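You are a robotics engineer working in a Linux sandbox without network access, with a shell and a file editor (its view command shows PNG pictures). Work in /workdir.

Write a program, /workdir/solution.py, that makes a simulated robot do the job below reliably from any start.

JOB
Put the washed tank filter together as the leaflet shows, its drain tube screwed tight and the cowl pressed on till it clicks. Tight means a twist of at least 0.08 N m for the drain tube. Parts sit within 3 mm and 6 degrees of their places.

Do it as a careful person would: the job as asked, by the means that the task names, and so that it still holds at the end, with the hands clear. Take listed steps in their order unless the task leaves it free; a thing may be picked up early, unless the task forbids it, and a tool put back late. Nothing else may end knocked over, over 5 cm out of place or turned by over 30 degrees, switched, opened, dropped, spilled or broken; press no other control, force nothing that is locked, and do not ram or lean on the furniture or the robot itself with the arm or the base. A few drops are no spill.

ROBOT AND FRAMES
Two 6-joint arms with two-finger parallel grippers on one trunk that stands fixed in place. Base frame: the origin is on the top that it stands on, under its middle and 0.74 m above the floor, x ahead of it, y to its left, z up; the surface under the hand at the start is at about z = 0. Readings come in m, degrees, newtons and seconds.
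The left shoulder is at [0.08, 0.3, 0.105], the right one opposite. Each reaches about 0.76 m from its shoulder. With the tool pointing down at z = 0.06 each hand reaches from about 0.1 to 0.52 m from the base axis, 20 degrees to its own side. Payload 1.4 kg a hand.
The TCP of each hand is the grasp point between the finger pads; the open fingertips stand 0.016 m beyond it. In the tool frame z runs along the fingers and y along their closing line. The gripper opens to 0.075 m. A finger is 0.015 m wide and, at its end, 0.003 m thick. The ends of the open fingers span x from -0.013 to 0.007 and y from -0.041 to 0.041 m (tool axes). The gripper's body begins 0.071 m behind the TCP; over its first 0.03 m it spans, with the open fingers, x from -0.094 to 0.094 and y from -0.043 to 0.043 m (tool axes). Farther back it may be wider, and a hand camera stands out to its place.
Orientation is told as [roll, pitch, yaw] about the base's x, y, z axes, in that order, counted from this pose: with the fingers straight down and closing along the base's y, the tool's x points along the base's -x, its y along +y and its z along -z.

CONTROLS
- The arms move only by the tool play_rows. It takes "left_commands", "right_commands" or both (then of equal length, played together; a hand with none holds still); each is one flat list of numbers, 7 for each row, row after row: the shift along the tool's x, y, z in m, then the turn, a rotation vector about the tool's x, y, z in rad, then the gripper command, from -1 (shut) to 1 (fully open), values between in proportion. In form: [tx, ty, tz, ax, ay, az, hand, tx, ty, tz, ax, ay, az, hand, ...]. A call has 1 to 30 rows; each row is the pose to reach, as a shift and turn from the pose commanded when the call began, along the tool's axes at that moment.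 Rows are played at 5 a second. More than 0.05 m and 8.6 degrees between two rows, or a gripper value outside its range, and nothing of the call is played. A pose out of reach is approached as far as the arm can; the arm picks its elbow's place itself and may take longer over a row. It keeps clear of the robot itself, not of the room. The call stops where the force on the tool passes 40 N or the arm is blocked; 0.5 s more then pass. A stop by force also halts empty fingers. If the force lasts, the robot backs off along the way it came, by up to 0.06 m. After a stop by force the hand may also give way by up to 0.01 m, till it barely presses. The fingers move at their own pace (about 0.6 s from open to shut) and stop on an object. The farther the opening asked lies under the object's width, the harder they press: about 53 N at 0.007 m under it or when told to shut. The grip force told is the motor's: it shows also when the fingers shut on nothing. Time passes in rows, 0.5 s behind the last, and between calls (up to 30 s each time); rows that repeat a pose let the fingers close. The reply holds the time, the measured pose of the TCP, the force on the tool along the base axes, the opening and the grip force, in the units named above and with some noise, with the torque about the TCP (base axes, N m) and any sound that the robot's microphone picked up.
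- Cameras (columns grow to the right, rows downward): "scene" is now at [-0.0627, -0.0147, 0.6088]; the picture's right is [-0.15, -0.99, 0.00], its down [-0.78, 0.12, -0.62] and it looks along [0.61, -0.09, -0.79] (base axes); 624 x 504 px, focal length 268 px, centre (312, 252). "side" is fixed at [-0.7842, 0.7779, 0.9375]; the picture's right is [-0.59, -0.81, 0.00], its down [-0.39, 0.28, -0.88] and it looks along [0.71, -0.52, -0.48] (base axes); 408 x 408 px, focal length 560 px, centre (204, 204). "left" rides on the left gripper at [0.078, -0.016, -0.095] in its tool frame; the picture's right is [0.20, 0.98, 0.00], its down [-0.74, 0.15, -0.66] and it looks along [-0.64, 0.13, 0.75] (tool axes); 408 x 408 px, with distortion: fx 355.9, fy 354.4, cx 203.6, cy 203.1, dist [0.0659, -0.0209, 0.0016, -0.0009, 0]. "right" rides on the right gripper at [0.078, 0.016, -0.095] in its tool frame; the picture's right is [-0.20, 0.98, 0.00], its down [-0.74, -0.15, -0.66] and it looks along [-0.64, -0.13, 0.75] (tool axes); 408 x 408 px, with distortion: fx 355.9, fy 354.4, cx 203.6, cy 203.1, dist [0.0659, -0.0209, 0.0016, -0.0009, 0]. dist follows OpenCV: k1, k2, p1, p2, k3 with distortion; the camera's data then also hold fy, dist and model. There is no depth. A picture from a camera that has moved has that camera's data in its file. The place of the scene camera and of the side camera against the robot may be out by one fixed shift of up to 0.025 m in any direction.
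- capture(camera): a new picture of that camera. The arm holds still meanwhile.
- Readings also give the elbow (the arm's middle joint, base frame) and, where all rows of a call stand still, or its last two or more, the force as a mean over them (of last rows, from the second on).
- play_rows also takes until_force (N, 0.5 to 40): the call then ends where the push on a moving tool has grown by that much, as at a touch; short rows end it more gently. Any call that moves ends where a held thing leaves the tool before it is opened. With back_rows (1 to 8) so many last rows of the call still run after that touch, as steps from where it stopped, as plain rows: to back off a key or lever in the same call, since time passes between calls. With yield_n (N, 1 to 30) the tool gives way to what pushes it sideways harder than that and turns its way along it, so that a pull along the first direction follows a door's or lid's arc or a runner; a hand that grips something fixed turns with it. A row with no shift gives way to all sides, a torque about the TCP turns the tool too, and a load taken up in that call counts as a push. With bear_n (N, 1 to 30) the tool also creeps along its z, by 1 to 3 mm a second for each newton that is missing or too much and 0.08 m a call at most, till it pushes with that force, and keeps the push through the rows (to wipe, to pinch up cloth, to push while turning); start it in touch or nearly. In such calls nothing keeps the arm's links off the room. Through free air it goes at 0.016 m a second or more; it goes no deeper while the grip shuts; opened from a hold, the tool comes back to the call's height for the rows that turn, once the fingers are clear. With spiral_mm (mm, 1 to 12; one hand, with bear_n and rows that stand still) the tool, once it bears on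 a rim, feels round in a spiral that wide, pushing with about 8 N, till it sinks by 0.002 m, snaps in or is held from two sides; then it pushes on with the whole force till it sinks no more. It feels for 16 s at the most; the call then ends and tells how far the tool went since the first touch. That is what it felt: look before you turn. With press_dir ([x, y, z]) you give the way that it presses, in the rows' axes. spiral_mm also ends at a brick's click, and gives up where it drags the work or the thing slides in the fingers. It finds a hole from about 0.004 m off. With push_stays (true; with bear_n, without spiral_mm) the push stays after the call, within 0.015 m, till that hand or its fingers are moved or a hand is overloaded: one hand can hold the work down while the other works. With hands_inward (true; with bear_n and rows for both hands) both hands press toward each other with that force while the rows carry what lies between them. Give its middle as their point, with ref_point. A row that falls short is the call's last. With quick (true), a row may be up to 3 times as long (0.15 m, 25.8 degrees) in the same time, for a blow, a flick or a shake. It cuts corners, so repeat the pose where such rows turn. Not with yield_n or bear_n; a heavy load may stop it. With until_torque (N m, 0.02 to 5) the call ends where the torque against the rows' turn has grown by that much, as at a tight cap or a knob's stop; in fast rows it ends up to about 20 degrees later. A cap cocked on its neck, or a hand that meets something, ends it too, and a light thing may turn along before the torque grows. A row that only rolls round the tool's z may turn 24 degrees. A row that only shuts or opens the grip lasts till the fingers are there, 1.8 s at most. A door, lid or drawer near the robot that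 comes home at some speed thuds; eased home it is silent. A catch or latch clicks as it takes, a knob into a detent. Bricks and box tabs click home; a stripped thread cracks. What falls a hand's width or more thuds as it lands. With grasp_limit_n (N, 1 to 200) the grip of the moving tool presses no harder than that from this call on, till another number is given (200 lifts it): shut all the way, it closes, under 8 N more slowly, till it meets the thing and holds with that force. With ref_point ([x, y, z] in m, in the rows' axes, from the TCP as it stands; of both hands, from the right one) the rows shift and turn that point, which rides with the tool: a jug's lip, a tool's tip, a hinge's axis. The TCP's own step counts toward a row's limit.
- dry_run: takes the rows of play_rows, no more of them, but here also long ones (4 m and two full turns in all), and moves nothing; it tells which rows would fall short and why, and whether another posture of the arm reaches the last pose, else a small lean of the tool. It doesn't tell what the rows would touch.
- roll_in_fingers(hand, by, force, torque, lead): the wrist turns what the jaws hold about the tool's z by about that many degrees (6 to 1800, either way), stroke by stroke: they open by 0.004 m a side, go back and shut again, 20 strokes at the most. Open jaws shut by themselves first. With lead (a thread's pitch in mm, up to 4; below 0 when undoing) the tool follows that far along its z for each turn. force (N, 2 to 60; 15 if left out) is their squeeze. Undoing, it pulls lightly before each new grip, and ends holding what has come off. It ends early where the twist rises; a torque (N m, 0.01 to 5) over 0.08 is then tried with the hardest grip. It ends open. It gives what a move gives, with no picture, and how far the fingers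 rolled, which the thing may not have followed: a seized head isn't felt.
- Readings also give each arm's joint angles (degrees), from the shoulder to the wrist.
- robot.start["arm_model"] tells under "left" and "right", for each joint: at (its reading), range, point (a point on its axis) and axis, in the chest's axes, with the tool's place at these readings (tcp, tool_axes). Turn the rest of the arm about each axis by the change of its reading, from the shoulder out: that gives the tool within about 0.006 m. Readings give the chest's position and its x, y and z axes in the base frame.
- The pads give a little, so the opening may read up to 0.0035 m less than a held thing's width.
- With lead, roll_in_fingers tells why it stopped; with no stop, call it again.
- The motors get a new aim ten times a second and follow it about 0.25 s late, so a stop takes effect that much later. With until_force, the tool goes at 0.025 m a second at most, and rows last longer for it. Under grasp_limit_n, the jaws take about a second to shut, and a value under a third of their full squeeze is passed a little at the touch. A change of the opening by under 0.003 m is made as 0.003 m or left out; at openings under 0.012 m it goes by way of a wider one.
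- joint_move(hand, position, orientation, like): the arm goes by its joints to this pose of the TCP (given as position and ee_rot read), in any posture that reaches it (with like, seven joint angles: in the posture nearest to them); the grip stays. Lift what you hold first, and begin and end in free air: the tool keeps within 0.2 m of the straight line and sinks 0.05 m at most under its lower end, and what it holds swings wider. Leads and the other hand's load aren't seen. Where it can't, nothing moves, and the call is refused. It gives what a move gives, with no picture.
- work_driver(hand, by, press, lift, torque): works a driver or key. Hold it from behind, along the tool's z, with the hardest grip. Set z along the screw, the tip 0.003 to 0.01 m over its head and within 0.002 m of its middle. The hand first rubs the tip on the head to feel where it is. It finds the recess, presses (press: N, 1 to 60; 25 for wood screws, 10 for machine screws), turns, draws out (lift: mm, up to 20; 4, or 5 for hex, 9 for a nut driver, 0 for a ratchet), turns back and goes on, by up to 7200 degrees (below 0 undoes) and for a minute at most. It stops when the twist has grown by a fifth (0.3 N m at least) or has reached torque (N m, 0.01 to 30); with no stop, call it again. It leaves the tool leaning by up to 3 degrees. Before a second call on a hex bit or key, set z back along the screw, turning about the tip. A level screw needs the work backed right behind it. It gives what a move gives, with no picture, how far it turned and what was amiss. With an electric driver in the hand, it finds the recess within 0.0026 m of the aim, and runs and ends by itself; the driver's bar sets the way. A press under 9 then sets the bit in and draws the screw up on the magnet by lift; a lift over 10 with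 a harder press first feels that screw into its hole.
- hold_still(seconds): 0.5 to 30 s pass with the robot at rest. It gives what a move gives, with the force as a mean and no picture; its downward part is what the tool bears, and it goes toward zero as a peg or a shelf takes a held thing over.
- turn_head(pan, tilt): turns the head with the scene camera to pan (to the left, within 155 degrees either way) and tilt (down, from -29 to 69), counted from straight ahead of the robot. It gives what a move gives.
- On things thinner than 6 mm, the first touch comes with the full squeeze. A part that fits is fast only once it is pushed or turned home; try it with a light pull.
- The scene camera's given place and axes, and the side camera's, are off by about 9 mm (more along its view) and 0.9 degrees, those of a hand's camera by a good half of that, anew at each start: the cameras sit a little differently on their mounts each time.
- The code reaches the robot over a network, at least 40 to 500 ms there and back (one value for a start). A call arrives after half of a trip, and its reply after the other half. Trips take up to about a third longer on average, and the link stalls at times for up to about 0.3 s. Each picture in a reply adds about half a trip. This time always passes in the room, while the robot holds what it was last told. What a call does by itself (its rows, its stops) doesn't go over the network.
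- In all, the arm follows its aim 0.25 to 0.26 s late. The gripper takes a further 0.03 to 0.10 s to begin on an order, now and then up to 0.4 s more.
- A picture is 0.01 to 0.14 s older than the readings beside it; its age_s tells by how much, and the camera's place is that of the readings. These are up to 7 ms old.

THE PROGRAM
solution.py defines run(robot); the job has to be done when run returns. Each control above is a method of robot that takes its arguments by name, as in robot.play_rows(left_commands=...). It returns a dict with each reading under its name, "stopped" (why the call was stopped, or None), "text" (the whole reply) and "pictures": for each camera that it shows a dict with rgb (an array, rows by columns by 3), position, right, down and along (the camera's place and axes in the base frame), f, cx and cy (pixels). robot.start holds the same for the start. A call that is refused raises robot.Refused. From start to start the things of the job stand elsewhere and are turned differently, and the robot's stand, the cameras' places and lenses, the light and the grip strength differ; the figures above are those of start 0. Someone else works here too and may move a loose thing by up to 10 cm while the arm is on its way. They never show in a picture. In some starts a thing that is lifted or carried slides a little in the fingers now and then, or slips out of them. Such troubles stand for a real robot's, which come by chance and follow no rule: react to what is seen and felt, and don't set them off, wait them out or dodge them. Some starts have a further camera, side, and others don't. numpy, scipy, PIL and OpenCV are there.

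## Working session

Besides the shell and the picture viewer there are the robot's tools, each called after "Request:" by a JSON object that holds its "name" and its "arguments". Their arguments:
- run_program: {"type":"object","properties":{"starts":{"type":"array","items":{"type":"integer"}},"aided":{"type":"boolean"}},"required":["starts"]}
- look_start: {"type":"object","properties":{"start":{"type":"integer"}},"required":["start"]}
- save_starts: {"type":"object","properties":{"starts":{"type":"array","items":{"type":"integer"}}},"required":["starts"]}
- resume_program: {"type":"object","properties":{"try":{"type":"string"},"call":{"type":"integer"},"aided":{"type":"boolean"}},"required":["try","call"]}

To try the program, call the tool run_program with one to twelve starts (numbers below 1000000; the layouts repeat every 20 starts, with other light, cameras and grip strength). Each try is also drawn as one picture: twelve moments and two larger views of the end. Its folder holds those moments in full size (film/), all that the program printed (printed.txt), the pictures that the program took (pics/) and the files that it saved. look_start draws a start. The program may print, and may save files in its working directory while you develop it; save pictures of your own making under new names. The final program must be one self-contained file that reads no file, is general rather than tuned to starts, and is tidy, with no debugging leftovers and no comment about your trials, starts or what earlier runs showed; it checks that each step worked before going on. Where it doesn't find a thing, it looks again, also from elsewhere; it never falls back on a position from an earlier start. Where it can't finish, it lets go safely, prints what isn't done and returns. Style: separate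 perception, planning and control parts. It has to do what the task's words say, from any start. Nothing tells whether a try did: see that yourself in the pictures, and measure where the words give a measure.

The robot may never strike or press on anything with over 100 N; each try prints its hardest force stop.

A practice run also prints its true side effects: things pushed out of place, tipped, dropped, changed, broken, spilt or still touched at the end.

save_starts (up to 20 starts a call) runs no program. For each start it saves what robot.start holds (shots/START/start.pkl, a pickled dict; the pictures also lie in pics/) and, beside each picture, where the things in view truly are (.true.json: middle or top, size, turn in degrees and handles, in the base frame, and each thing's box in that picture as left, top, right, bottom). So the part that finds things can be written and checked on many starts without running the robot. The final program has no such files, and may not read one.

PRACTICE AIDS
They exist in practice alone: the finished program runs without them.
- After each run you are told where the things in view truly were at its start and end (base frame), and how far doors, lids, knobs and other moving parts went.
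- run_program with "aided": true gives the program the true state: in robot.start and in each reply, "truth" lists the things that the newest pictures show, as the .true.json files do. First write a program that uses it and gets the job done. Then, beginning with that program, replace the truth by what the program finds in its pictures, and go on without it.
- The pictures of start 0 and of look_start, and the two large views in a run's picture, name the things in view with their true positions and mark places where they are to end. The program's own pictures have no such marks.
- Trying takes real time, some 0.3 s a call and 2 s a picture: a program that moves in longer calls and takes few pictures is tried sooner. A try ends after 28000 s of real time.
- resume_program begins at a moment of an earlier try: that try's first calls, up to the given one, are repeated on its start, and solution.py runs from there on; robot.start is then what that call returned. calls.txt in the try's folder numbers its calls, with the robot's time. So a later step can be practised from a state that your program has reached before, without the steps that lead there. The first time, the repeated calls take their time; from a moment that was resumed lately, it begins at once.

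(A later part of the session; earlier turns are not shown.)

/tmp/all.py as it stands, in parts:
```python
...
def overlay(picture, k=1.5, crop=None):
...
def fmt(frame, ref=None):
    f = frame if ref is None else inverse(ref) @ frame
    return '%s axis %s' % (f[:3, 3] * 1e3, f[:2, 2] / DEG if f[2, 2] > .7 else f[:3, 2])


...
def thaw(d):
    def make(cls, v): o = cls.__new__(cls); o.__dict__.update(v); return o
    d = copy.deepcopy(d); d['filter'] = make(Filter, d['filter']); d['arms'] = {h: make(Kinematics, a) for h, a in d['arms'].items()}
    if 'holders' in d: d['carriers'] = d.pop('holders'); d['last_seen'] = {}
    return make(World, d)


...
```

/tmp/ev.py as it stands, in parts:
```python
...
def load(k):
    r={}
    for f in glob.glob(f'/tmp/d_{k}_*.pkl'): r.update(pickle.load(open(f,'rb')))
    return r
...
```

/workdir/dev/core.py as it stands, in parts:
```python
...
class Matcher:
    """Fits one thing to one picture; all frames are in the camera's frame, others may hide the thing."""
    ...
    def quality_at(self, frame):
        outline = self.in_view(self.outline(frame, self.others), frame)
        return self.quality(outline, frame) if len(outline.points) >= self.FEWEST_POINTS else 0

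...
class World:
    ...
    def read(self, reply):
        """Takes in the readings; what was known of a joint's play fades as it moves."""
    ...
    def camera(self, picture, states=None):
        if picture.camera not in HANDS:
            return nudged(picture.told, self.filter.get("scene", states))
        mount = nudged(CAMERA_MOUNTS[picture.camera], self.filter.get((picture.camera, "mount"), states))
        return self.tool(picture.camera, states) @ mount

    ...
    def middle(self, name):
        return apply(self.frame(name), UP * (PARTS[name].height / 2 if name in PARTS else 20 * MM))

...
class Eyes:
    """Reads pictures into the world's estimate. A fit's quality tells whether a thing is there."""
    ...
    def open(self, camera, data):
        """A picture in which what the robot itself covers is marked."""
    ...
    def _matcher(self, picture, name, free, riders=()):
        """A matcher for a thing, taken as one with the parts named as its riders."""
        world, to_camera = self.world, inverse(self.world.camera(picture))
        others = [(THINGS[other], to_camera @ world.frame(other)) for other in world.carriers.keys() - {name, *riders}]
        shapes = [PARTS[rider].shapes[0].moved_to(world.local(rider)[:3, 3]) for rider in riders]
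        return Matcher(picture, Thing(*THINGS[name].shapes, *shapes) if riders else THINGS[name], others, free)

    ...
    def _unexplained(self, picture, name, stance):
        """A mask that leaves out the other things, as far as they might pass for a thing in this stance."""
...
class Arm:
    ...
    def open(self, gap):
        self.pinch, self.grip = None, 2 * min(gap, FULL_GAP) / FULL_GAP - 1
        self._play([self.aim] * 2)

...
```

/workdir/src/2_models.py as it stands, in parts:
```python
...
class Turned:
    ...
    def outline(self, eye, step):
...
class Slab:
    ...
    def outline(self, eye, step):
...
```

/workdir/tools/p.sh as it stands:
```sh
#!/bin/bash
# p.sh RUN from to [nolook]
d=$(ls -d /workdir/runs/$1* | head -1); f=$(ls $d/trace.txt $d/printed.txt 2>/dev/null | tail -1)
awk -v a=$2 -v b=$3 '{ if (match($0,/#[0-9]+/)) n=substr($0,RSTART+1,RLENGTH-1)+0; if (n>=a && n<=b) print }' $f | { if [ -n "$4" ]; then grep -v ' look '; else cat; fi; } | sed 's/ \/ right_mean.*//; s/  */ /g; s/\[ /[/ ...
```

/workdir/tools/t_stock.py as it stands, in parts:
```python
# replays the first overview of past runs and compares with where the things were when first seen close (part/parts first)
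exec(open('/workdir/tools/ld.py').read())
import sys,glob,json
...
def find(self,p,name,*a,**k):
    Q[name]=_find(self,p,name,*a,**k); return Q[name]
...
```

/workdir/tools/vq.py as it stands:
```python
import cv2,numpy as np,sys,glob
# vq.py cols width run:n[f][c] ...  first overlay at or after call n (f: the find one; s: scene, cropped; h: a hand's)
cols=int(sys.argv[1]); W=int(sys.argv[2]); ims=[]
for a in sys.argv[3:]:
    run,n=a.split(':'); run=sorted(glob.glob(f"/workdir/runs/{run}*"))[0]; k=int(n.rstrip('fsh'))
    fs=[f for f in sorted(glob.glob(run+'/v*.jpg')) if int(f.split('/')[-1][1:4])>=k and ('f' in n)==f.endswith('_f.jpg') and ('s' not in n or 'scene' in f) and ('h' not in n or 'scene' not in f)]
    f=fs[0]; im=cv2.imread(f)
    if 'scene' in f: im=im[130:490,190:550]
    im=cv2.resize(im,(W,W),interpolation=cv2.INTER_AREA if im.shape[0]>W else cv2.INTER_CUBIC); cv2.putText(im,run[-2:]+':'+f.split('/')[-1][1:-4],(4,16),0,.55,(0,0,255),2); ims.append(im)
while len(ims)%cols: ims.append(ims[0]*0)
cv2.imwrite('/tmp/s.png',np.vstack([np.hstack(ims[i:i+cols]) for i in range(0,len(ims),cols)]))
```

Request:
{"name": "run_program", "arguments": {"starts": [153,138,152,159,148,160,161,167,176,169,170,174]}}

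```text
start 153: the program ran to its end; ended at 538 s after 309 calls; force stops 0; side effects: none; picture: runs/040_start153/film.png
truly, at the start (base frame, m): 
truly, at the end (base frame, m): 
#270 == #270 nip -> 0.18
#309 The tank filter is together.
#309 == end #309 looks 100  669s
basket [-0.3, -0.4, 53.1] cowl [0.8, 0.1, 141.8] mesh [0.6, -0.3, 23.1] tube [-1.0, 0.4, 15.2]

start 138: the program ran to its end; ended at 2257 s after 1196 calls; force stops 0; side effects: none; picture: runs/040_start138/film.png
truly, at the start (base frame, m): 
truly, at the end (base frame, m): 
#118 Setback: the seal doesn't get to its place
#249 Setback: the seal doesn't get to its place
#268 Setback: the part slipped out of the fingers
#372 Setback: the seal doesn't get to its place
#475 Setback: the seal doesn't get to its place
#577 Setback: the seal doesn't get to its place
#900 Setback: the tube doesn't go into its opening
#1002 Setback: the tube doesn't go home
#1160 == #1160 nip -> 0.29000000000000004
#1196 The tank filter is together.
#1196 == end #1196 looks 469  2318s
basket [-0.2, 0.2, 52.5] cowl [-1.5, 0.6, 141.0] mesh [-2.1, 0.2, 23.2] tube [-0.7, 0.5, 16.5]

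start 152: the program ran to its end; ended at 703 s after 368 calls; force stops 0; side effects: none; picture: runs/040_start152/film.png
truly, at the start (base frame, m): 
truly, at the end (base frame, m): 
#108 Setback: the basket is not where it was
#315 == #315 nip -> 0.05
#329 == #329 nip -> 0.33
#368 The tank filter is together.
#368 == end #368 looks 118  833s
basket [-1.5, 0.5, 52.2] cowl [1.1, -1.1, 140.2] mesh [-2.7, -1.2, 22.7] tube [-2.6, -0.2, 16.4]

start 159: the program ran to its end; ended at 664 s after 362 calls; force stops 0; side effects: none; picture: runs/040_start159/film.png
truly, at the start (base frame, m): 
truly, at the end (base frame, m): 
#83 Setback: the mesh is not where it was
#322 == #322 nip -> 0.19999999999999998
#362 The tank filter is together.
#362 == end #362 looks 115  793s
basket [0.8, 1.4, 51.5] cowl [3.3, 1.7, 139.7] mesh [1.9, 2.0, 22.0] tube [0.9, 2.2, 13.7]

start 148: the program ran to its end; ended at 706 s after 396 calls; force stops 0; side effects: none; picture: runs/040_start148/film.png
truly, at the start (base frame, m): 
truly, at the end (base frame, m): 
#231 Setback: something holds the left hand back
#361 == #361 nip -> 0.26
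#396 The tank filter is together.
#396 == end #396 looks 118  866s
basket [0.5, -0.0, 51.7] cowl [0.5, -0.2, 140.5] mesh [0.1, -0.3, 24.7] tube [-1.5, 0.5, 16.6]

start 160: the program ran to its end; ended at 609 s after 367 calls; force stops 0; side effects: none; picture: runs/040_start160/film.png
truly, at the start (base frame, m): 
truly, at the end (base frame, m): 
#119 Setback: the part slipped out of the fingers
#143 Setback: the part slipped out of the fingers
#321 == #321 nip -> 0.23
#367 The tank filter is together.
#367 == end #367 looks 123  807s
cowl [1.7, -0.4, 140.4] mesh [0.3, 0.7, 22.8] tube [-0.5, 0.1, 14.4] basket [0.9, -0.1, 52.0]

start 161: the program ran to its end; ended at 620 s after 365 calls; force stops 0; side effects: none; picture: runs/040_start161/film.png
truly, at the start (base frame, m): 
truly, at the end (base frame, m): 
#326 == #326 nip -> 0.21999999999999997
#365 The tank filter is together.
#365 == end #365 looks 109  766s
basket [0.1, -0.0, 52.6] cowl [1.4, 2.0, 141.3] mesh [-1.1, 0.3, 23.2] tube [-0.1, 0.7, 17.0]

start 167: the program ran to its end; ended at 578 s after 351 calls; force stops 0; side effects: none; picture: runs/040_start167/film.png
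truly, at the start (base frame, m): 
truly, at the end (base frame, m): 
#176 Setback: the part slipped out of the fingers
#317 == #317 nip -> 0.18
#351 The tank filter is together.
#351 == end #351 looks 120  736s
basket [-0.1, 0.8, 51.8] cowl [1.4, -0.1, 140.3] mesh [-0.8, 0.7, 22.0] tube [-0.3, 0.1, 14.4]

start 176: the program ran to its end; ended at 579 s after 347 calls; force stops 0; side effects: none; picture: runs/040_start176/film.png
truly, at the start (base frame, m): 
truly, at the end (base frame, m): 
#156 Setback: the part slipped out of the fingers
#299 == #299 nip -> 0.06000000000000001
#312 == #312 nip -> 0.22
#347 The tank filter is together.
#347 == end #347 looks 112  764s
basket [-0.8, -0.1, 51.9] cowl [1.1, -0.2, 140.2] mesh [0.1, -0.7, 23.5] tube [1.6, -1.2, 15.9]

start 169: the program ran to its end; ended at 499 s after 316 calls; force stops 0; side effects: none; picture: runs/040_start169/film.png
truly, at the start (base frame, m): 
truly, at the end (base frame, m): 
#279 == #279 nip -> 0.2
#316 The tank filter is together.
#316 == end #316 looks 104  655s
basket [0.1, 0.7, 53.2] cowl [0.5, 0.4, 141.6] mesh [-0.3, 0.8, 24.0] tube [-2.1, 1.0, 18.2]

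start 170: the program ran to its end; ended at 544 s after 334 calls; force stops 0; side effects: none; picture: runs/040_start170/film.png
truly, at the start (base frame, m): 
truly, at the end (base frame, m): 
#278 == #278 nip -> 0.51
#284 Setback: the cowl is not where it was
#334 The tank filter is together.
#334 == end #334 looks 106  664s
basket [0.2, 0.3, 51.7] cowl [0.8, -0.2, 140.1] mesh [0.7, 0.3, 21.7] tube [-0.3, 0.1, 16.2]

start 174: the program ran to its end; ended at 563 s after 346 calls; force stops 0; side effects: none; picture: runs/040_start174/film.png
truly, at the start (base frame, m): 
truly, at the end (base frame, m): 
#21 Setback: the part slipped out of the fingers
#107 Setback: the part slipped out of the fingers
#312 == #312 nip -> 0.19
#346 The tank filter is together.
#346 == end #346 looks 119  726s
basket [-0.6, 0.9, 51.8] cowl [0.8, 0.5, 140.4] tube [-1.1, 0.2, 14.2] mesh [-0.9, 0.3, 22.9]
```

```bash
cd /workdir && grep -n "GRASP\|^==\|Setback\|STOP\|TAMP\|STROKES" runs/040_start138/trace.txt | cut -c1-170 | head -150
```

```text
12:== #4 locate mesh  (60s)
33:== #16 fit seal  (165s)
35:GRASP seal upright right cost 43.6 tilt 5 h 5 q [55. 24. 97. 54.  0.  0.] REST [180. -20.   0.] axis [0. 0.] 4.2s
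57:== #34 put seal  (202s)
72:GRASP seal upright right cost 43.6 tilt 5 h 5 q [ 72.  14. 112.  49.  -1.  -9.] REST [180. -20.   0.] axis [0. 0.] 4.1s
87:== #59 put seal  (244s)
102:GRASP seal upright left cost 43.7 tilt 5 h 5 q [-66.  23.  99.  53.   0.  -2.] REST [180. -20.   0.] axis [0. 0.] 4.0s
118:== #83 put seal  (294s)
133:GRASP seal upright right cost 43.7 tilt 15 h 5 q [ 70.   5. 123.  40.  -8. -33.] REST [180. -20.   0.] axis [0. 0.] 4.1s
149:== #108 put seal  (354s)
163:Setback: the seal doesn't get to its place
164:== #118 recover   (371s)
169:== #122 locate mesh  (375s)
221:== #149 locate seal  (549s)
229:== #154 fit seal  (563s)
231:GRASP seal upright right cost 43.8 tilt 5 h 5 q [ 66.  17. 109.  51.   3.  42.] REST [180. -20.   0.] axis [0. 0.] 3.4s
246:== #168 put seal  (586s)
261:GRASP seal upright left cost 43.8 tilt 15 h 5 q [-66.  17. 109.  41.   6.  22.] REST [180. -20.   0.] axis [0. 0.] 3.3s
277:== #194 put seal  (622s)
292:GRASP seal upright left cost 43.8 tilt 5 h 5 q [-64.  19. 105.  51.  -2. -32.] REST [180. -20.   0.] axis [0. 0.] 3.4s
307:== #216 put seal  (654s)
322:GRASP seal upright left cost 43.9 tilt 5 h 5 q [-70.  25.  97.  54.   3.  42.] REST [180. -20.   0.] axis [0. 0.] 3.4s
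337:== #239 put seal  (685s)
351:Setback: the seal doesn't get to its place
352:== #249 recover   (697s)
358:== #253 locate seal  (703s)
365:== #257 fit seal  (714s)
367:GRASP seal upright right cost 44.0 tilt 5 h 5 q [ 74.  10. 118.  50.  -4. -58.] REST [180. -20.   0.] axis [0. 0.] 3.2s
379:   #268 play_rows {} -> STOP stopped in row 6 (right hand): the held thing left the tool; the commanded pose is now the measured one | HEARD None
380:Setback: the part slipped out of the fingers
381:== #268 recover   (731s)
387:== #273 locate seal  (736s)
396:== #278 fit seal  (749s)
399:GRASP seal upright right cost 44.1 tilt 5 h 5 q [ 64.  16. 110.  52.   5.  67.] REST [180. -20.   0.] axis [0. 0.] 3.3s
414:== #292 put seal  (773s)
429:GRASP seal upright left cost 44.2 tilt 5 h 5 q [-64.  17. 108.  53.  -4. -64.] REST [180. -20.   0.] axis [0. 0.] 3.5s
445:== #316 put seal  (809s)
460:GRASP seal upright left cost 44.3 tilt 5 h 5 q [-73.  24.  98.  56.   4.  71.] REST [180. -20.   0.] axis [0. 0.] 3.2s
475:== #338 put seal  (840s)
490:GRASP seal upright right cost 44.5 tilt 5 h 5 q [ 72.   7. 121.  52.  -5. -88.] REST [180. -20.   0.] axis [0. 0.] 3.3s
506:== #362 put seal  (875s)
520:Setback: the seal doesn't get to its place
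521:== #372 recover   (888s)
526:== #376 locate seal  (892s)
533:== #380 fit seal  (903s)
535:GRASP seal upright right cost 44.8 tilt 5 h 5 q [ 61.  15. 111.  54.   5.  98.] REST [180. -20.   0.] axis [0. 0.] 3.2s
550:== #394 put seal  (924s)
565:GRASP seal upright left cost 44.9 tilt 5 h 5 q [-65.  14. 113.  54.  -5. -98.] REST [180. -20.   0.] axis [0. 0.] 3.4s
582:== #419 put seal  (961s)
597:GRASP seal upright left cost 45.0 tilt 5 h 5 q [-75.  22. 101.  57.   5. 102.] REST [180. -20.   0.] axis [0. 0.] 3.2s
612:== #441 put seal  (991s)
627:GRASP seal upright right cost 46.6 tilt 5 h 5 q [ 72.  15. 111.  49.  -0.  -8.] REST [180. -20.   0.] axis [0. 0.] 3.3s
643:== #465 put seal  (1026s)
657:Setback: the seal doesn't get to its place
658:== #475 recover   (1037s)
664:== #479 locate seal  (1043s)
671:== #483 fit seal  (1054s)
673:GRASP seal upright right cost 46.6 tilt 5 h 5 q [ 69.  17. 109.  50.   1.  18.] REST [180. -20.   0.] axis [0. 0.] 3.4s
689:== #495 put seal  (1075s)
704:GRASP seal upright left cost 46.4 tilt 25 h 5 q [-68.   5. 125.  26.  -8. -19.] REST [180. -20.   0.] axis [0. 0.] 3.6s
720:== #519 put seal  (1108s)
735:GRASP seal upright left cost 46.7 tilt 5 h 5 q [-65.  23. 100.  52.   0.  -1.] REST [180. -20.   0.] axis [0. 0.] 3.5s
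750:== #543 put seal  (1139s)
765:GRASP seal upright right cost 46.8 tilt 5 h 5 q [ 66.  18. 107.  51.   4.  42.] REST [180. -20.   0.] axis [0. 0.] 3.4s
781:== #567 put seal  (1173s)
797:Setback: the seal doesn't get to its place
798:== #577 recover   (1190s)
804:== #581 locate mesh  (1198s)
905:== #638 locate seal  (1467s)
912:== #642 fit seal  (1478s)
914:GRASP seal upright left cost 5.0 tilt 5 h 5 q [-63.  21. 103.  52.  -3. -35.] home 1.1s
930:== #655 put seal  (1497s)
936:== #659 enter seal  (1505s)
957:== #674 tamp_seal   (1523s)
958:TAMP left tilt 0 q [-31.  22.  98.  60.  -0.   1.]
978:TAMP left tilt 0 q [-24.  16. 107.  57.  -0. -72.]
996:== #706 fit mesh  (1565s)
999:GRASP mesh upright left cost 2.3 tilt 32 h 32 q [-53.  40.  70.  38.  -1.  -1.] home 0.8s
1014:== #722 put mesh  (1584s)
1019:== #725 enter mesh  (1590s)
1040:== #742 fit basket  (1613s)
1042:GRASP basket upright left cost 2.0 tilt 22 h 44 q [-62.  36.  71.  51.   2.   3.] home 0.4s
1057:== #758 put basket  (1628s)
1063:== #762 enter basket  (1634s)
1089:== #779 fit tube  (1658s)
1091:GRASP tube lying right cost 4.8 tilt 90 h 110 q [ 55.  26.  94.  50.  -1. -74.] home 0.6s
1109:== #793 put tube  (1673s)
1121:== #801 enter tube  (1683s)
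1144:== #813 enter tube  (1695s)
1313:Setback: the tube doesn't go into its opening
1314:== #900 recover   (1829s)
1326:== #909 fit tube  (1846s)
1327:== #909 put tube  (1846s)
1340:== #918 enter tube  (1858s)
1385:== #950 enter tube  (1890s)
1493:Setback: the tube doesn't go home
1494:== #1002 recover   (1978s)
1507:== #1011 fit tube  (1997s)
1513:== #1016 locate tube  (2005s)
1524:GRASP tube lying right cost 3.1 tilt 80 h 109 q [  2.  18. 109.  60.  -2.   3.] home 0.6s
1539:== #1034 put tube  (2052s)
1551:== #1041 enter tube  (2063s)
1574:== #1055 enter tube  (2078s)
1624:== #1081 screw_tube   (2113s)
1625:STROKES left tilt 12 angle 112 q [-32.   8.  92.  67.   0.   0.]
1723:   #1151 play_rows {'until_torque': 0.15} -> STOP stopped in row 11 (left hand): the torque grew by the amount asked; the commanded pose is now the measured one | HE
1730:== #1153 nip   (2267s)
1742:== #1160 nip -> 0.29000000000000004
1744:== #1161 fit cowl  (2278s)
1746:GRASP cowl upright left cost 2.2 tilt 25 h 6 q [-54.  30.  89.  36.  -2.  -6.] home 0.4s
1761:== #1175 put cowl  (2289s)
1768:== #1179 enter cowl  (2295s)
1786:   #1190 play_rows {} -> STOP None | HEARD snap
1801:== #1195 leave   (2316s)
1804:== end #1196 looks 469  2318s
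```

```bash
cd /workdir && cat tools/ends.py; python tools/ends.py 040
```

```text
# ends.py RUN... : last hand view and last film frame of each try -> /tmp/s.png
import cv2,numpy as np,sys,glob,os
ims=[]
for a in sys.argv[1:]:
  for r in sorted(glob.glob(f'/workdir/runs/{a}*')):
    hs=sorted([f for f in glob.glob(r+'/pics/*.png') if f.endswith(('left.png','right.png'))],key=lambda f:int(os.path.basename(f).split('_')[0]))
    h=cv2.resize(cv2.imread(hs[-1]),(290,290),interpolation=cv2.INTER_AREA)[::-1,::-1]
    s=cv2.imread(sorted(glob.glob(r+'/film/*.png'))[-1]); H,W=s.shape[:2]; s=cv2.resize(s[int(.17*H):int(.65*H),int(W/2-.26*H):int(W/2+.22*H)],(290,290),interpolation=cv2.INTER_CUBIC)
    im=np.ascontiguousarray(np.hstack([s,h])); cv2.putText(im,r.split('/')[-1],(4,284),0,.55,(0,0,255),2); ims.append(im)
while len(ims)%3: ims.append(ims[0]*0)
cv2.imwrite('/tmp/s.png',np.vstack([np.hstack(ims[i:i+3]) for i in range(0,len(ims),3)]))
```

View /tmp/s.png

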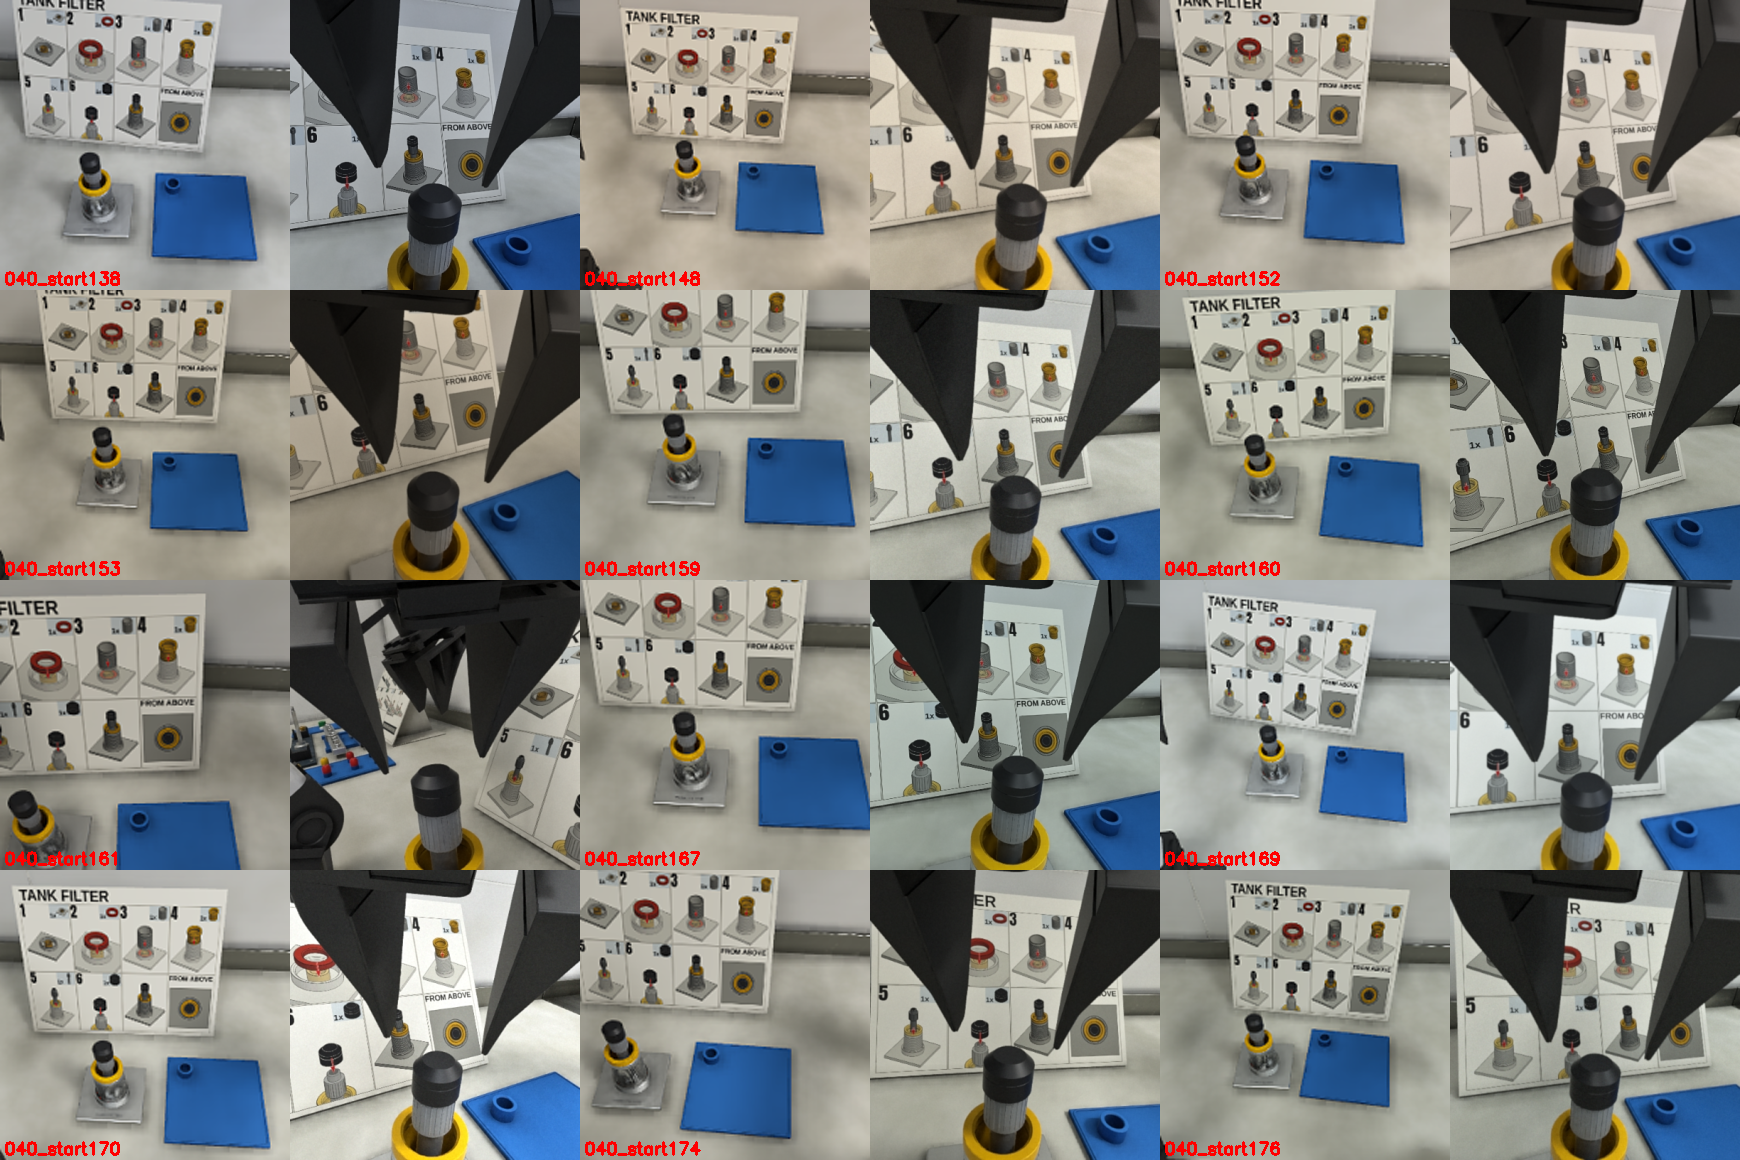

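```bash
cd /workdir && W=200 tools/p.sh 040_start138 0 17; W=200 tools/p.sh 040_start138 118 150 | grep find; ls runs/040_start138/v00* runs/040_start138/v01*
```

```text
 #2 left travel(1) at [256.1 341.47 189.82] miss [0.37 -0.02 -0.18 0.02 -0.11 -0.1] F [0.3, -0.8, -0.3] Tz 0.03 gap 75.0 0.1
 #3 right travel(1) at [257.5 -342.96 191.62] miss [1.77 -1.28 1.62 -0.13 -0.19 -0.04] F [-0.3, 1.7, -0.5] Tz -0.05 gap 75.0 0.0
 #4 look scene corr None: 
 #4 find board up in scene span 0.40 -> q0.79 [313.24 -72.75 -0.] axis [0. -0.01] (4.3s)
 #4 find sump up in scene span 0.40 -> q0.61 [309.82 137.47 0.] axis [-0. -0.] (2.8s)
 #4 find seal up in scene span 0.13 -> q0.93 [259.36 -24.7 8.21] axis [-0.08 -0.] (0.8s)
 #4 find basket up in scene span 0.13 -> q0.80 [260.74 -126.68 8.2] axis [-0.04 0.06] (1.1s)
 #4 find cowl up in scene span 0.13 -> q0.82 [311.71 -67.69 8.2] axis [0.02 0.01] (0.8s)
 #4 find mesh up in scene span 0.13 -> q0.00 (0.9s)
 #4 find tube up in scene span 0.01 -> q0.00 (0.2s)
 #4 find tube ly in scene span 0.13 -> q0.83 [375.68 -60.77 18.29] axis [-0.67 0.74 0.08] (3.4s)
== #4 locate mesh (60s)
 #5 look scene corr None: basket q0.78 n137 s0 | sump q0.62 n269 s0 | board q0.83 n138 s0 | seal q0.94 n93 s0 | tube q0.80 n100 s0 | cowl q0.82 n52 s0
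 #5 find mesh up,ly,le,st,pe in scene span 0.50 -> q0.00 (0.1s)
 #6 look scene corr None: basket q0.79 n137 s0 | sump q0.62 n269 s0 | board q0.83 n138 s0 | seal q0.94 n93 s0 | tube q0.81 n100 s0 | cowl q0.82 n52 s0
 #6 find mesh up,ly,le,st,pe in scene span 0.50 -> q0.00 (0.1s)
 #7 look scene corr None: basket q0.79 n137 s0 | sump q0.62 n269 s0 | board q0.83 n138 s0 | seal q0.94 n93 s0 | tube q0.80 n100 s0 | cowl q0.83 n52 s0
 #7 find mesh up,ly,le,st,pe in scene span 0.50 -> q0.00 (0.1s)
 #8 look scene corr None: basket q0.80 n137 s0 | sump q0.62 n269 s0 | board q0.83 n138 s0 | seal q0.94 n93 s0 | tube q0.80 n100 s0 | cowl q0.82 n52 s0
 #8 find mesh up,ly,le,st,pe in scene span 0.13 -> q0.46 [283.06 127.36 27.67] axis [-15.28 -2.83] (9.2s)
 #9 left travel(1) at [242.88 168.77 152.07] miss [0.49 0.48 0.17 0.16 0.23 0.15] F [0.0, -0.5, 0.1] Tz 0.0 gap 75.0 0.0
 #10 find mesh up in left span 0.13 -> q0.00 (1.3s)
 #10 look left corr [-4.86 2.57 2.75]: sump q0.77 n235 s1 | mesh q0.16 n183 s1 | board q0.90 n41 s5 | seal q0.81 n39 s1
 #11 left travel(1) at [269.62 -24.6 152.18] miss [-1.59 -0.05 0.26 -0.23 0.19 -0.11] F [-0.6, 1.6, -1.9] Tz -0.03 gap 75.0 0.0
 #12 look left corr [8.02 -2.64 -3.44]: basket q0.86 n179 s7 | board q0.78 n167 s5 | seal q0.74 n83 s2 | tube q0.91 n100 s9 | cowl q0.82 n88 s1
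 #13 left travel(1) at [227.83 151.72 171.13] miss [0.69 -2.62 1.36 -0.08 -0.39 0.14] F [-0.6, -0.9, -1.4] Tz -0.04 gap 75.0 0.1
 #14 find mesh up in left span 0.13 -> q0.00 (1.1s)
 #14 look left corr [0.78 -0.21 -0.79]: seal q0.75 n72 s2 | sump q0.75 n210 s1 | board q0.89 n100 s1 | mesh q0.13 n186 s5 | tube q0.78 n102 s9
 #14 find mesh up,ly,le,st,pe in left span 0.04 -> q0.54 [338.76 133.95 28.64] axis [-0.74 0.21 0.63] (3.6s)
 #15 left travel(1) at [259.01 137.86 158.16] miss [0.76 1.62 -1.02 0.25 0.07 0.04] F [-0.5, 0.1, -0.9] Tz 0.01 gap 75.0 0.1
 #16 look left corr [-0.56 -0.71 0.42]: sump q0.70 n227 s1 | mesh!(0.11) q0.41 n179 s5 | board q0.89 n36 s1 | tube q0.74 n56 s2
 #16 find mesh up,ly,le,st,pe in left span 0.04 -> q0.00 (4.3s)
== #16 fit seal (165s)
 #17 look scene corr None: basket q0.81 n137 s0 | board q0.83 n138 s0 | seal q0.94 n93 s0 | sump q0.66 n88 s0 | tube q0.79 n100 s0 | mesh q0.33 n53 s0 | cowl q0.83 n52 s0
GRASP seal upright right cost 43.6 tilt 5 h 5 q [55. 24. 97. 54. 0. 0.] REST [180. -20. 0.] axis [0. 0.] 4.2s
 #124 find mesh st in left span 0.01 -> q0.00 (0.1s)
 #124 find mesh up,ly,le,st,pe in left span 0.04 -> q0.00 (3.6s)
 #126 find mesh st in left span 0.01 -> q0.00 (0.1s)
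 #126 find mesh up,ly,le,st,pe in left span 0.04 -> q0.00 (3.5s)
 #128 find mesh up,ly,le,st,pe in scene span 0.50 -> q0.42 [160.88 -57.86 28.83] axis [0.1 1. 0.] (3.7s)
 #130 find mesh ly in right span 0.13 -> q0.00 (2.2s)
 #130 find mesh up,ly,le,st,pe in right span 0.04 -> q0.00 (3.0s)
 #132 find mesh ly in right span 0.13 -> q0.51 [249.16 83.24 40.35] axis [1. -0.07 0.04] (2.0s)
 #132 find mesh up,ly,le,st,pe in right span 0.04 -> q0.51 [250.26 83.85 39.9] axis [0.99 -0.1 0.07] (2.3s)
 #135 find mesh ly in left span 0.13 -> q0.00 (1.9s)
 #135 find mesh up,ly,le,st,pe in left span 0.04 -> q0.00 (3.0s)
 #137 find mesh up,ly,le,st,pe in scene span 0.50 -> q0.00 (3.1s)
 #138 find mesh up,ly,le,st,pe in scene span 0.50 -> q0.00 (2.9s)
 #139 find mesh up,ly,le,st,pe in scene span 0.13 -> q0.49 [313.86 120.49 25.67] axis [-21.52 2.63] (7.5s)
 #141 find mesh up in left span 0.13 -> q0.00 (1.0s)
 #141 find mesh up,ly,le,st,pe in left span 0.04 -> q0.00 (3.3s)
 #143 find mesh up in left span 0.13 -> q0.00 (1.0s)
 #143 find mesh up,ly,le,st,pe in left span 0.04 -> q0.00 (3.1s)
 #145 find mesh up,ly,le,st,pe in left span 0.20 -> q0.48 [322.34 129.68 22.81] axis [-20.55 12.41] (12.3s)
 #147 find mesh up in left span 0.13 -> q0.00 (1.0s)
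 #147 find mesh up,ly,le,st,pe in left span 0.04 -> q0.53 [346.26 137.36 27.92] axis [-0.75 0.2 0.63] (3.5s)
 #149 find mesh up,ly,le,st,pe in left span 0.04 -> q0.00 (3.3s)
runs/040_start138/v004_scene.jpg
runs/040_start138/v004_scene_f.jpg
runs/040_start138/v005_scene.jpg
runs/040_start138/v005_scene_f.jpg
runs/040_start138/v006_scene.jpg
runs/040_start138/v006_scene_f.jpg
runs/040_start138/v007_scene.jpg
runs/040_start138/v007_scene_f.jpg
runs/040_start138/v008_scene.jpg
runs/040_start138/v008_scene_f.jpg
runs/040_start138/v010_left.jpg
runs/040_start138/v012_left.jpg
runs/040_start138/v014_left.jpg
runs/040_start138/v014_left_f.jpg
runs/040_start138/v016_left.jpg
runs/040_start138/v016_left_f.jpg
runs/040_start138/v017_scene.jpg
```

```bash
cd /workdir && python tools/vq.py 3 600 040_start138:4f 040_start138:14f 040_start138:16h 040_start138:12h 040_start138:147f 040_start138:149h; W=200 tools/p.sh 040_start138 581 640 | grep "find.*q0\.[1-9]"
```

```text
 #583 find mesh ly in left span 0.13 -> q0.44 [283.95 209.58 39.25] axis [0.01 -1. 0.06] (2.0s)
 #588 find mesh up,ly,le,st,pe in scene span 0.50 -> q0.44 [176.1 -33.31 15.25] axis [-21.98 12.41] (3.7s)
 #595 find mesh up,ly,le,st,pe in scene span 0.13 -> q0.53 [314.07 120.34 25.45] axis [-19.59 -2.28] (8.0s)
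 #597 find mesh up,ly,le,st,pe in left span 0.04 -> q0.51 [323.44 134.57 18.86] axis [-25.42 10.97] (3.3s)
 #601 find mesh up,ly,le,st,pe in left span 0.04 -> q0.59 [334.2 119.81 30.43] axis [-0.45 0.68 0.58] (3.7s)
 #603 find mesh ly in left span 0.13 -> q0.40 [418.26 60.28 30.98] axis [-0.02 1. 0.04] (1.9s)
 #605 find mesh up,ly,le,st,pe in left span 0.20 -> q0.52 [282.24 206.58 40.53] axis [0.01 -1. 0.01] (13.3s)
 #611 find mesh up,ly,le,st,pe in left span 0.20 -> q0.50 [247.89 169.09 22.22] axis [34.14 -2.26] (12.7s)
 #613 find mesh up,ly,le,st,pe in left span 0.04 -> q0.54 [253.95 180.61 35.02] axis [0.8 0.05 0.59] (2.3s)
 #619 find mesh up,ly,le,st,pe in left span 0.20 -> q0.54 [334.34 205.32 44.69] axis [0.03 -1. 0.01] (8.9s)
 #621 find mesh ly in left span 0.13 -> q0.45 [425.38 177.8 31.05] axis [-0.06 -1. -0.] (1.9s)
 #625 find mesh up,ly,le,st,pe in left span 0.20 -> q0.45 [196.14 -52.59 23.72] axis [-0.42 0.87 0.27] (13.0s)
 #630 find mesh ly in right span 0.13 -> q0.49 [254.1 81.78 39.34] axis [0.99 -0.09 0.1] (1.9s)
 #633 find mesh up,ly,le,st,pe in left span 0.20 -> q0.67 [384.27 -127.98 8.16] axis [0.08 0.09] (7.1s)
 #636 find mesh up,ly,le,st,pe in right span 0.04 -> q0.76 [384.27 -128.97 8.12] axis [-0.19 -0.15] (2.6s)
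 #640 find seal up,ly,le,st,pe in right span 0.04 -> q0.73 [183.22 -23.37 0.15] axis [-0.05 -0.08] (2.3s)
```

View /tmp/s.png

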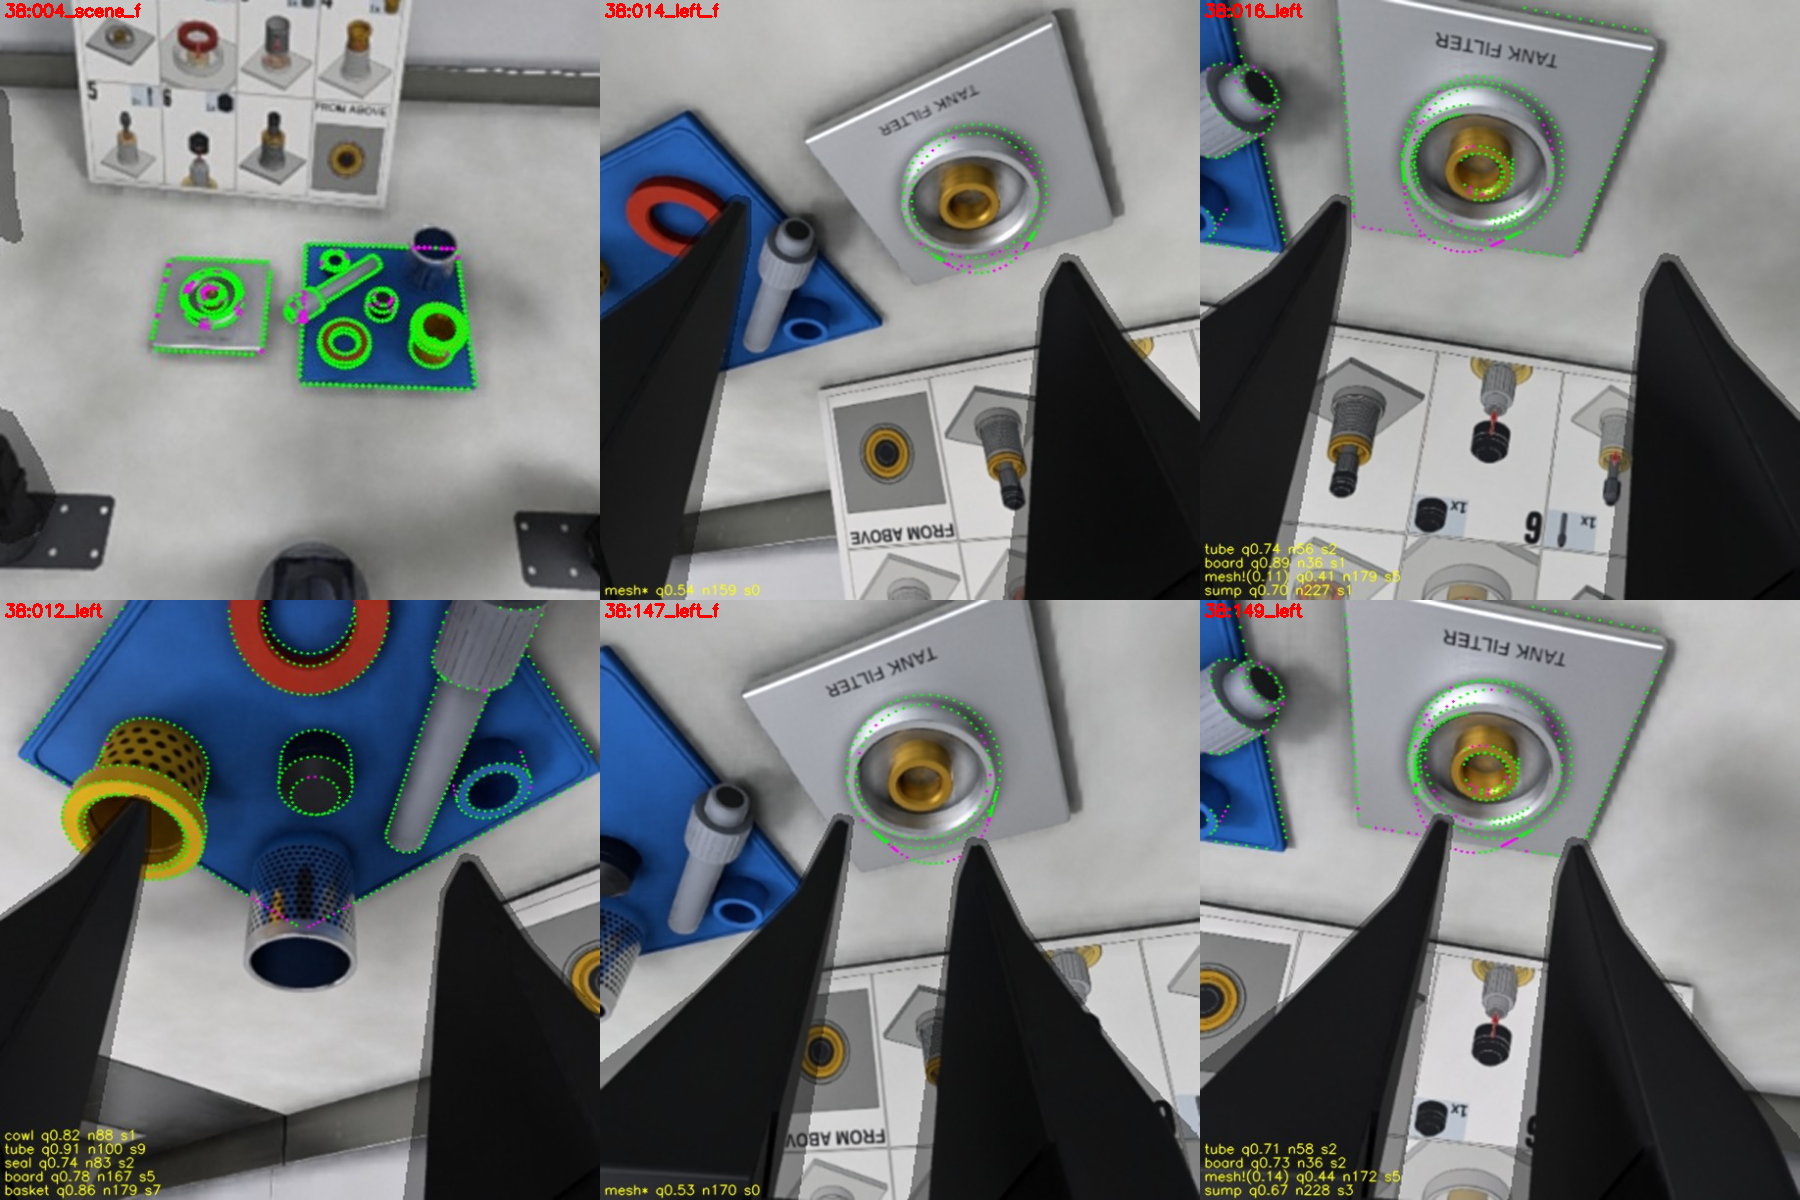

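```bash
cd /workdir && cat tools/t_stock.py; cat > /tmp/m.py <<'E'
exec(open('/workdir/tools/ld.py').read())
d,cam,pic=pickle.load(open('/workdir/runs/040_start138/w005.pkl','rb')); w=thaw(d); e=Eyes(w); p=e.open(cam,pic)
_t=Matcher.track
def t(self,*a):
    s=_t(self,*a)
    if s: print(fmt(w.camera(p)@s.frame),'q%.2f'%s.quality,s.count,len(self.outline(s.frame,self.others).points),'blanked %.2f'%B.quality_at(s.frame))
    return s
B=e._matcher(p,'mesh',e._unexplained(p,'mesh','upright'))
Matcher.track=t
print(e.find(p,'mesh',['upright'],w.middle('board'),.13,0.1))
im,tx=overlay(p,6,(380,200,480,300)); raw=cv2.resize(np.ascontiguousarray(np.asarray(pic['rgb'])[200:300,380:480,::-1]),None,fx=6,fy=6,interpolation=cv2.INTER_CUBIC)
cv2.imwrite('/tmp/s.png',np.hstack([raw,im]))
E
python /tmp/m.py; grep -h "#4 find mesh" runs/040*/trace.txt runs/039*/trace.txt | cut -c1-110
```

```text
# replays the first overview of past runs and compares with where the things were when first seen close (part/parts first)
exec(open('/workdir/tools/ld.py').read())
import sys,glob,json
DBG['quiet']=True
os.chdir('/tmp')
FITS=[]; Q={}
_od=Eyes._odds; _me=Matcher.merit; _find=Eyes.find
def od(self,name,frame,stance):
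    o=_od(self,name,frame,stance); s=sys._getframe(1).f_locals['sighting']; FITS.append((name,frame,o*_me(s),s.quality)); return o
Eyes._odds=od
def find(self,p,name,*a,**k):
    Q[name]=_find(self,p,name,*a,**k); return Q[name]
Eyes.find=find
class R:
    def capture(s,camera): return dict(pictures={camera:s.pic})
    def turn_head(s,**k): pass
k,K=map(int,sys.argv[1].split('/'))
for r in [r for pat in sys.argv[2:] for r in sorted(glob.glob(f'/workdir/runs/{pat}*'))][k::K]:
    if not os.path.exists(r+'/w004.pkl'): continue
    before,cam,pic=pickle.load(open(r+'/w004.pkl','rb'))
    if cam!='scene' or before['carriers']: continue
    w=thaw(before); rb=R(); rb.pic=pic; rb.start=dict(pictures={h:None for h in HANDS})
    for h in HANDS:
        if (h,'sag') not in w.filter.blocks: w.filter.put((h,'sag'),np.zeros(3),np.eye(3)*1e-8)
    sc=Scout(rb,w,{}); sc.park=lambda *a:None; sc.eyes.calibrate=lambda *a:None
    sc._read=lambda c: setattr(sc,'picture',sc.eyes.open(c,pic))
    FITS.clear(); t=time.process_time(); sc.take_stock(); out=[]
    for n in THINGS:
        fs=[f[1:] for f in FITS if f[0]==n]
        if not fs: out.append(f'{n} NOFIT'); continue
        own=max(fs,key=lambda f:f[1]); riv=max([f for f in fs if np.linalg.norm((f[0]-own[0])[:3,3])>=.03],key=lambda f:f[1],default=(0,0,0))
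        p=(inverse(w.frame('board'))@own[0])[:2,3]*1e3
        out.append(f'{n}{"" if w.knows(n) else " MISSING"} ({p[0]:.0f},{p[1]:.0f}) q{own[2]:.2f}/{riv[2]:.2f}' if n in('mesh','tube') or riv[1]>.75*own[1] or not w.knows(n) else '')
    print(r.split('/')[-1],' '.join(filter(None,out)),'%.0fs'%(time.process_time()-t),flush=True)
[ 361.17 -124.91    8.03] axis [-0.01  0.1 ] q0.43 107 107 blanked 0.39
[ 253.89 -119.71    7.76] axis [-0.1  -0.01] q0.31 112 112 blanked 0.12
[ 361.16 -123.79    8.3 ] axis [-0.03 -0.2 ] q0.43 107 107 blanked 0.39
[ 230.25 -114.16    8.58] axis [ 0.12 -0.15] q0.18 117 117 blanked 0.05
[ 295.13 -200.33    0.06] axis [0.04 0.05] q0.17 106 106 blanked 0.16
[ 249.45 -121.53    8.48] axis [ 0.12 -0.09] q0.31 115 115 blanked 0.12
[ 300.82 -140.48    7.89] axis [-0.16 -0.03] q0.23 91 91 blanked 0.19
[ 310.5  -108.55    8.18] axis [0.06 0.01] q0.21 91 91 blanked 0.26
[ 418.39 -141.55   -0.  ] axis [-0.03 -0.  ] q0.31 100 100 blanked 0.25
[ 356.88 -126.66    8.75] axis [0.19 0.06] q0.41 108 108 blanked 0.44
[226.14 -21.11   8.  ] axis [-0.12  0.12] q0.34 122 122 blanked 0.08
[224.16 -21.65   8.42] axis [0.28 0.14] q0.42 122 122 blanked 0.16
[274.33 -72.73   8.33] axis [ 0.03 -0.11] q0.19 105 104 blanked 0.05
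[223.65 -18.21   8.27] axis [ 0.18 -0.24] q0.43 121 121 blanked 0.14
[240.39 -21.75   8.03] axis [-0.08 -0.05] q0.23 116 116 blanked 0.13
[283.51 -76.2    8.14] axis [-0.02 -0.06] q0.17 102 101 blanked 0.04
[220.79  -3.53   8.12] axis [ 0.02 -0.3 ] q0.30 121 121 blanked 0.22
[326.91  10.01   8.3 ] axis [ 0.02 -0.02] q0.32 104 104 blanked 0.42
[226.54 -19.4    7.74] axis [-0.24 -0.32] q0.33 121 121 blanked 0.06
[378.54   0.58   8.25] axis [ 0.03 -0.04] q0.26 101 102 blanked 0.13
   #0 find mesh up in scene span 0.13 -> q0.42 [ 357.04 -127.03    8.2 ] axis [ 0.   -0.01] (0.8s)
0.4227465821561745
   #4 find mesh up in scene span 0.13 -> q0.00  (0.9s)
   #4 find mesh up in scene span 0.13 -> q0.50 [ 406.04 -130.85    8.19] axis [0.01 0.09] (0.8s)
   #4 find mesh up in scene span 0.13 -> q0.42 [ 381.29 -123.72    8.2 ] axis [0.01 0.01] (0.9s)
   #4 find mesh up in scene span 0.13 -> q0.41 [ 387.13 -117.07    8.2 ] axis [-0.05  0.04] (0.9s)
   #4 find mesh up in scene span 0.13 -> q0.41 [ 403.01 -140.45    8.2 ] axis [-0.    0.14] (1.0s)
   #4 find mesh up in scene span 0.13 -> q0.55 [ 356.96 -144.98    8.19] axis [-0.03  0.12] (0.9s)
   #4 find mesh up in scene span 0.13 -> q0.57 [237.13 -68.51   8.19] axis [0.01 0.18] (1.1s)
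   #4 find mesh up in scene span 0.13 -> q0.57 [ 393.28 -172.88    8.19] axis [-0.06  0.05] (0.9s)
   #4 find mesh up in scene span 0.13 -> q0.56 [ 380.06 -148.37    8.2 ] axis [-0.01  0.03] (0.7s)
   #4 find mesh up in scene span 0.13 -> q0.54 [ 303.57 -161.35    8.19] axis [0.03 0.13] (0.9s)
   #4 find mesh up in scene span 0.13 -> q0.51 [352.96 -55.86   8.19] axis [-0.05  0.01] (0.9s)
   #4 find mesh up in scene span 0.13 -> q0.46 [393.63 -99.75   8.2 ] axis [ 0. -0.] (0.8s)
   #4 find mesh up in scene span 0.13 -> q0.43 [ 361.24 -171.96    8.2 ] axis [0.02 0.06] (0.2s)
   #4 find mesh up in scene span 0.13 -> q0.55 [ 387.59 -114.64    8.2 ] axis [-0.   -0.01] (0.2s)
   #4 find mesh up in scene span 0.13 -> q0.41 [ 360.91 -124.39    8.19] axis [0.01 0.06] (0.2s)
   #4 find mesh up in scene span 0.13 -> q0.46 [ 378.12 -144.07    8.19] axis [-0.01  0.02] (0.2s)
   #4 find mesh up in scene span 0.13 -> q0.51 [ 349.99 -157.07    8.2 ] axis [0.02 0.05] (0.2s)
   #4 find mesh up in scene span 0.13 -> q0.51 [ 370.02 -124.09    8.19] axis [0.02 0.06] (0.3s)
   #4 find mesh up in scene span 0.13 -> q0.50 [ 406.1 -130.3    8.2] axis [-0.02  0.01] (0.2s)
   #4 find mesh up in scene span 0.13 -> q0.55 [ 370.35 -160.95    8.19] axis [-0.    0.01] (0.2s)
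   #4 find mesh up in scene span 0.13 -> q0.00  (0.2s)
   #4 find mesh up in scene span 0.13 -> q0.44 [ 386.21 -114.71    8.19] axis [-0.01 -0.04] (0.2s)
   #4 find mesh up in scene span 0.13 -> q0.43 [ 403.36 -139.11    8.19] axis [0.01 0.08] (0.2s)
   #4 find mesh up in scene span 0.13 -> q0.53 [ 384.22 -141.17    8.2 ] axis [0.02 0.01] (0.2s)
```

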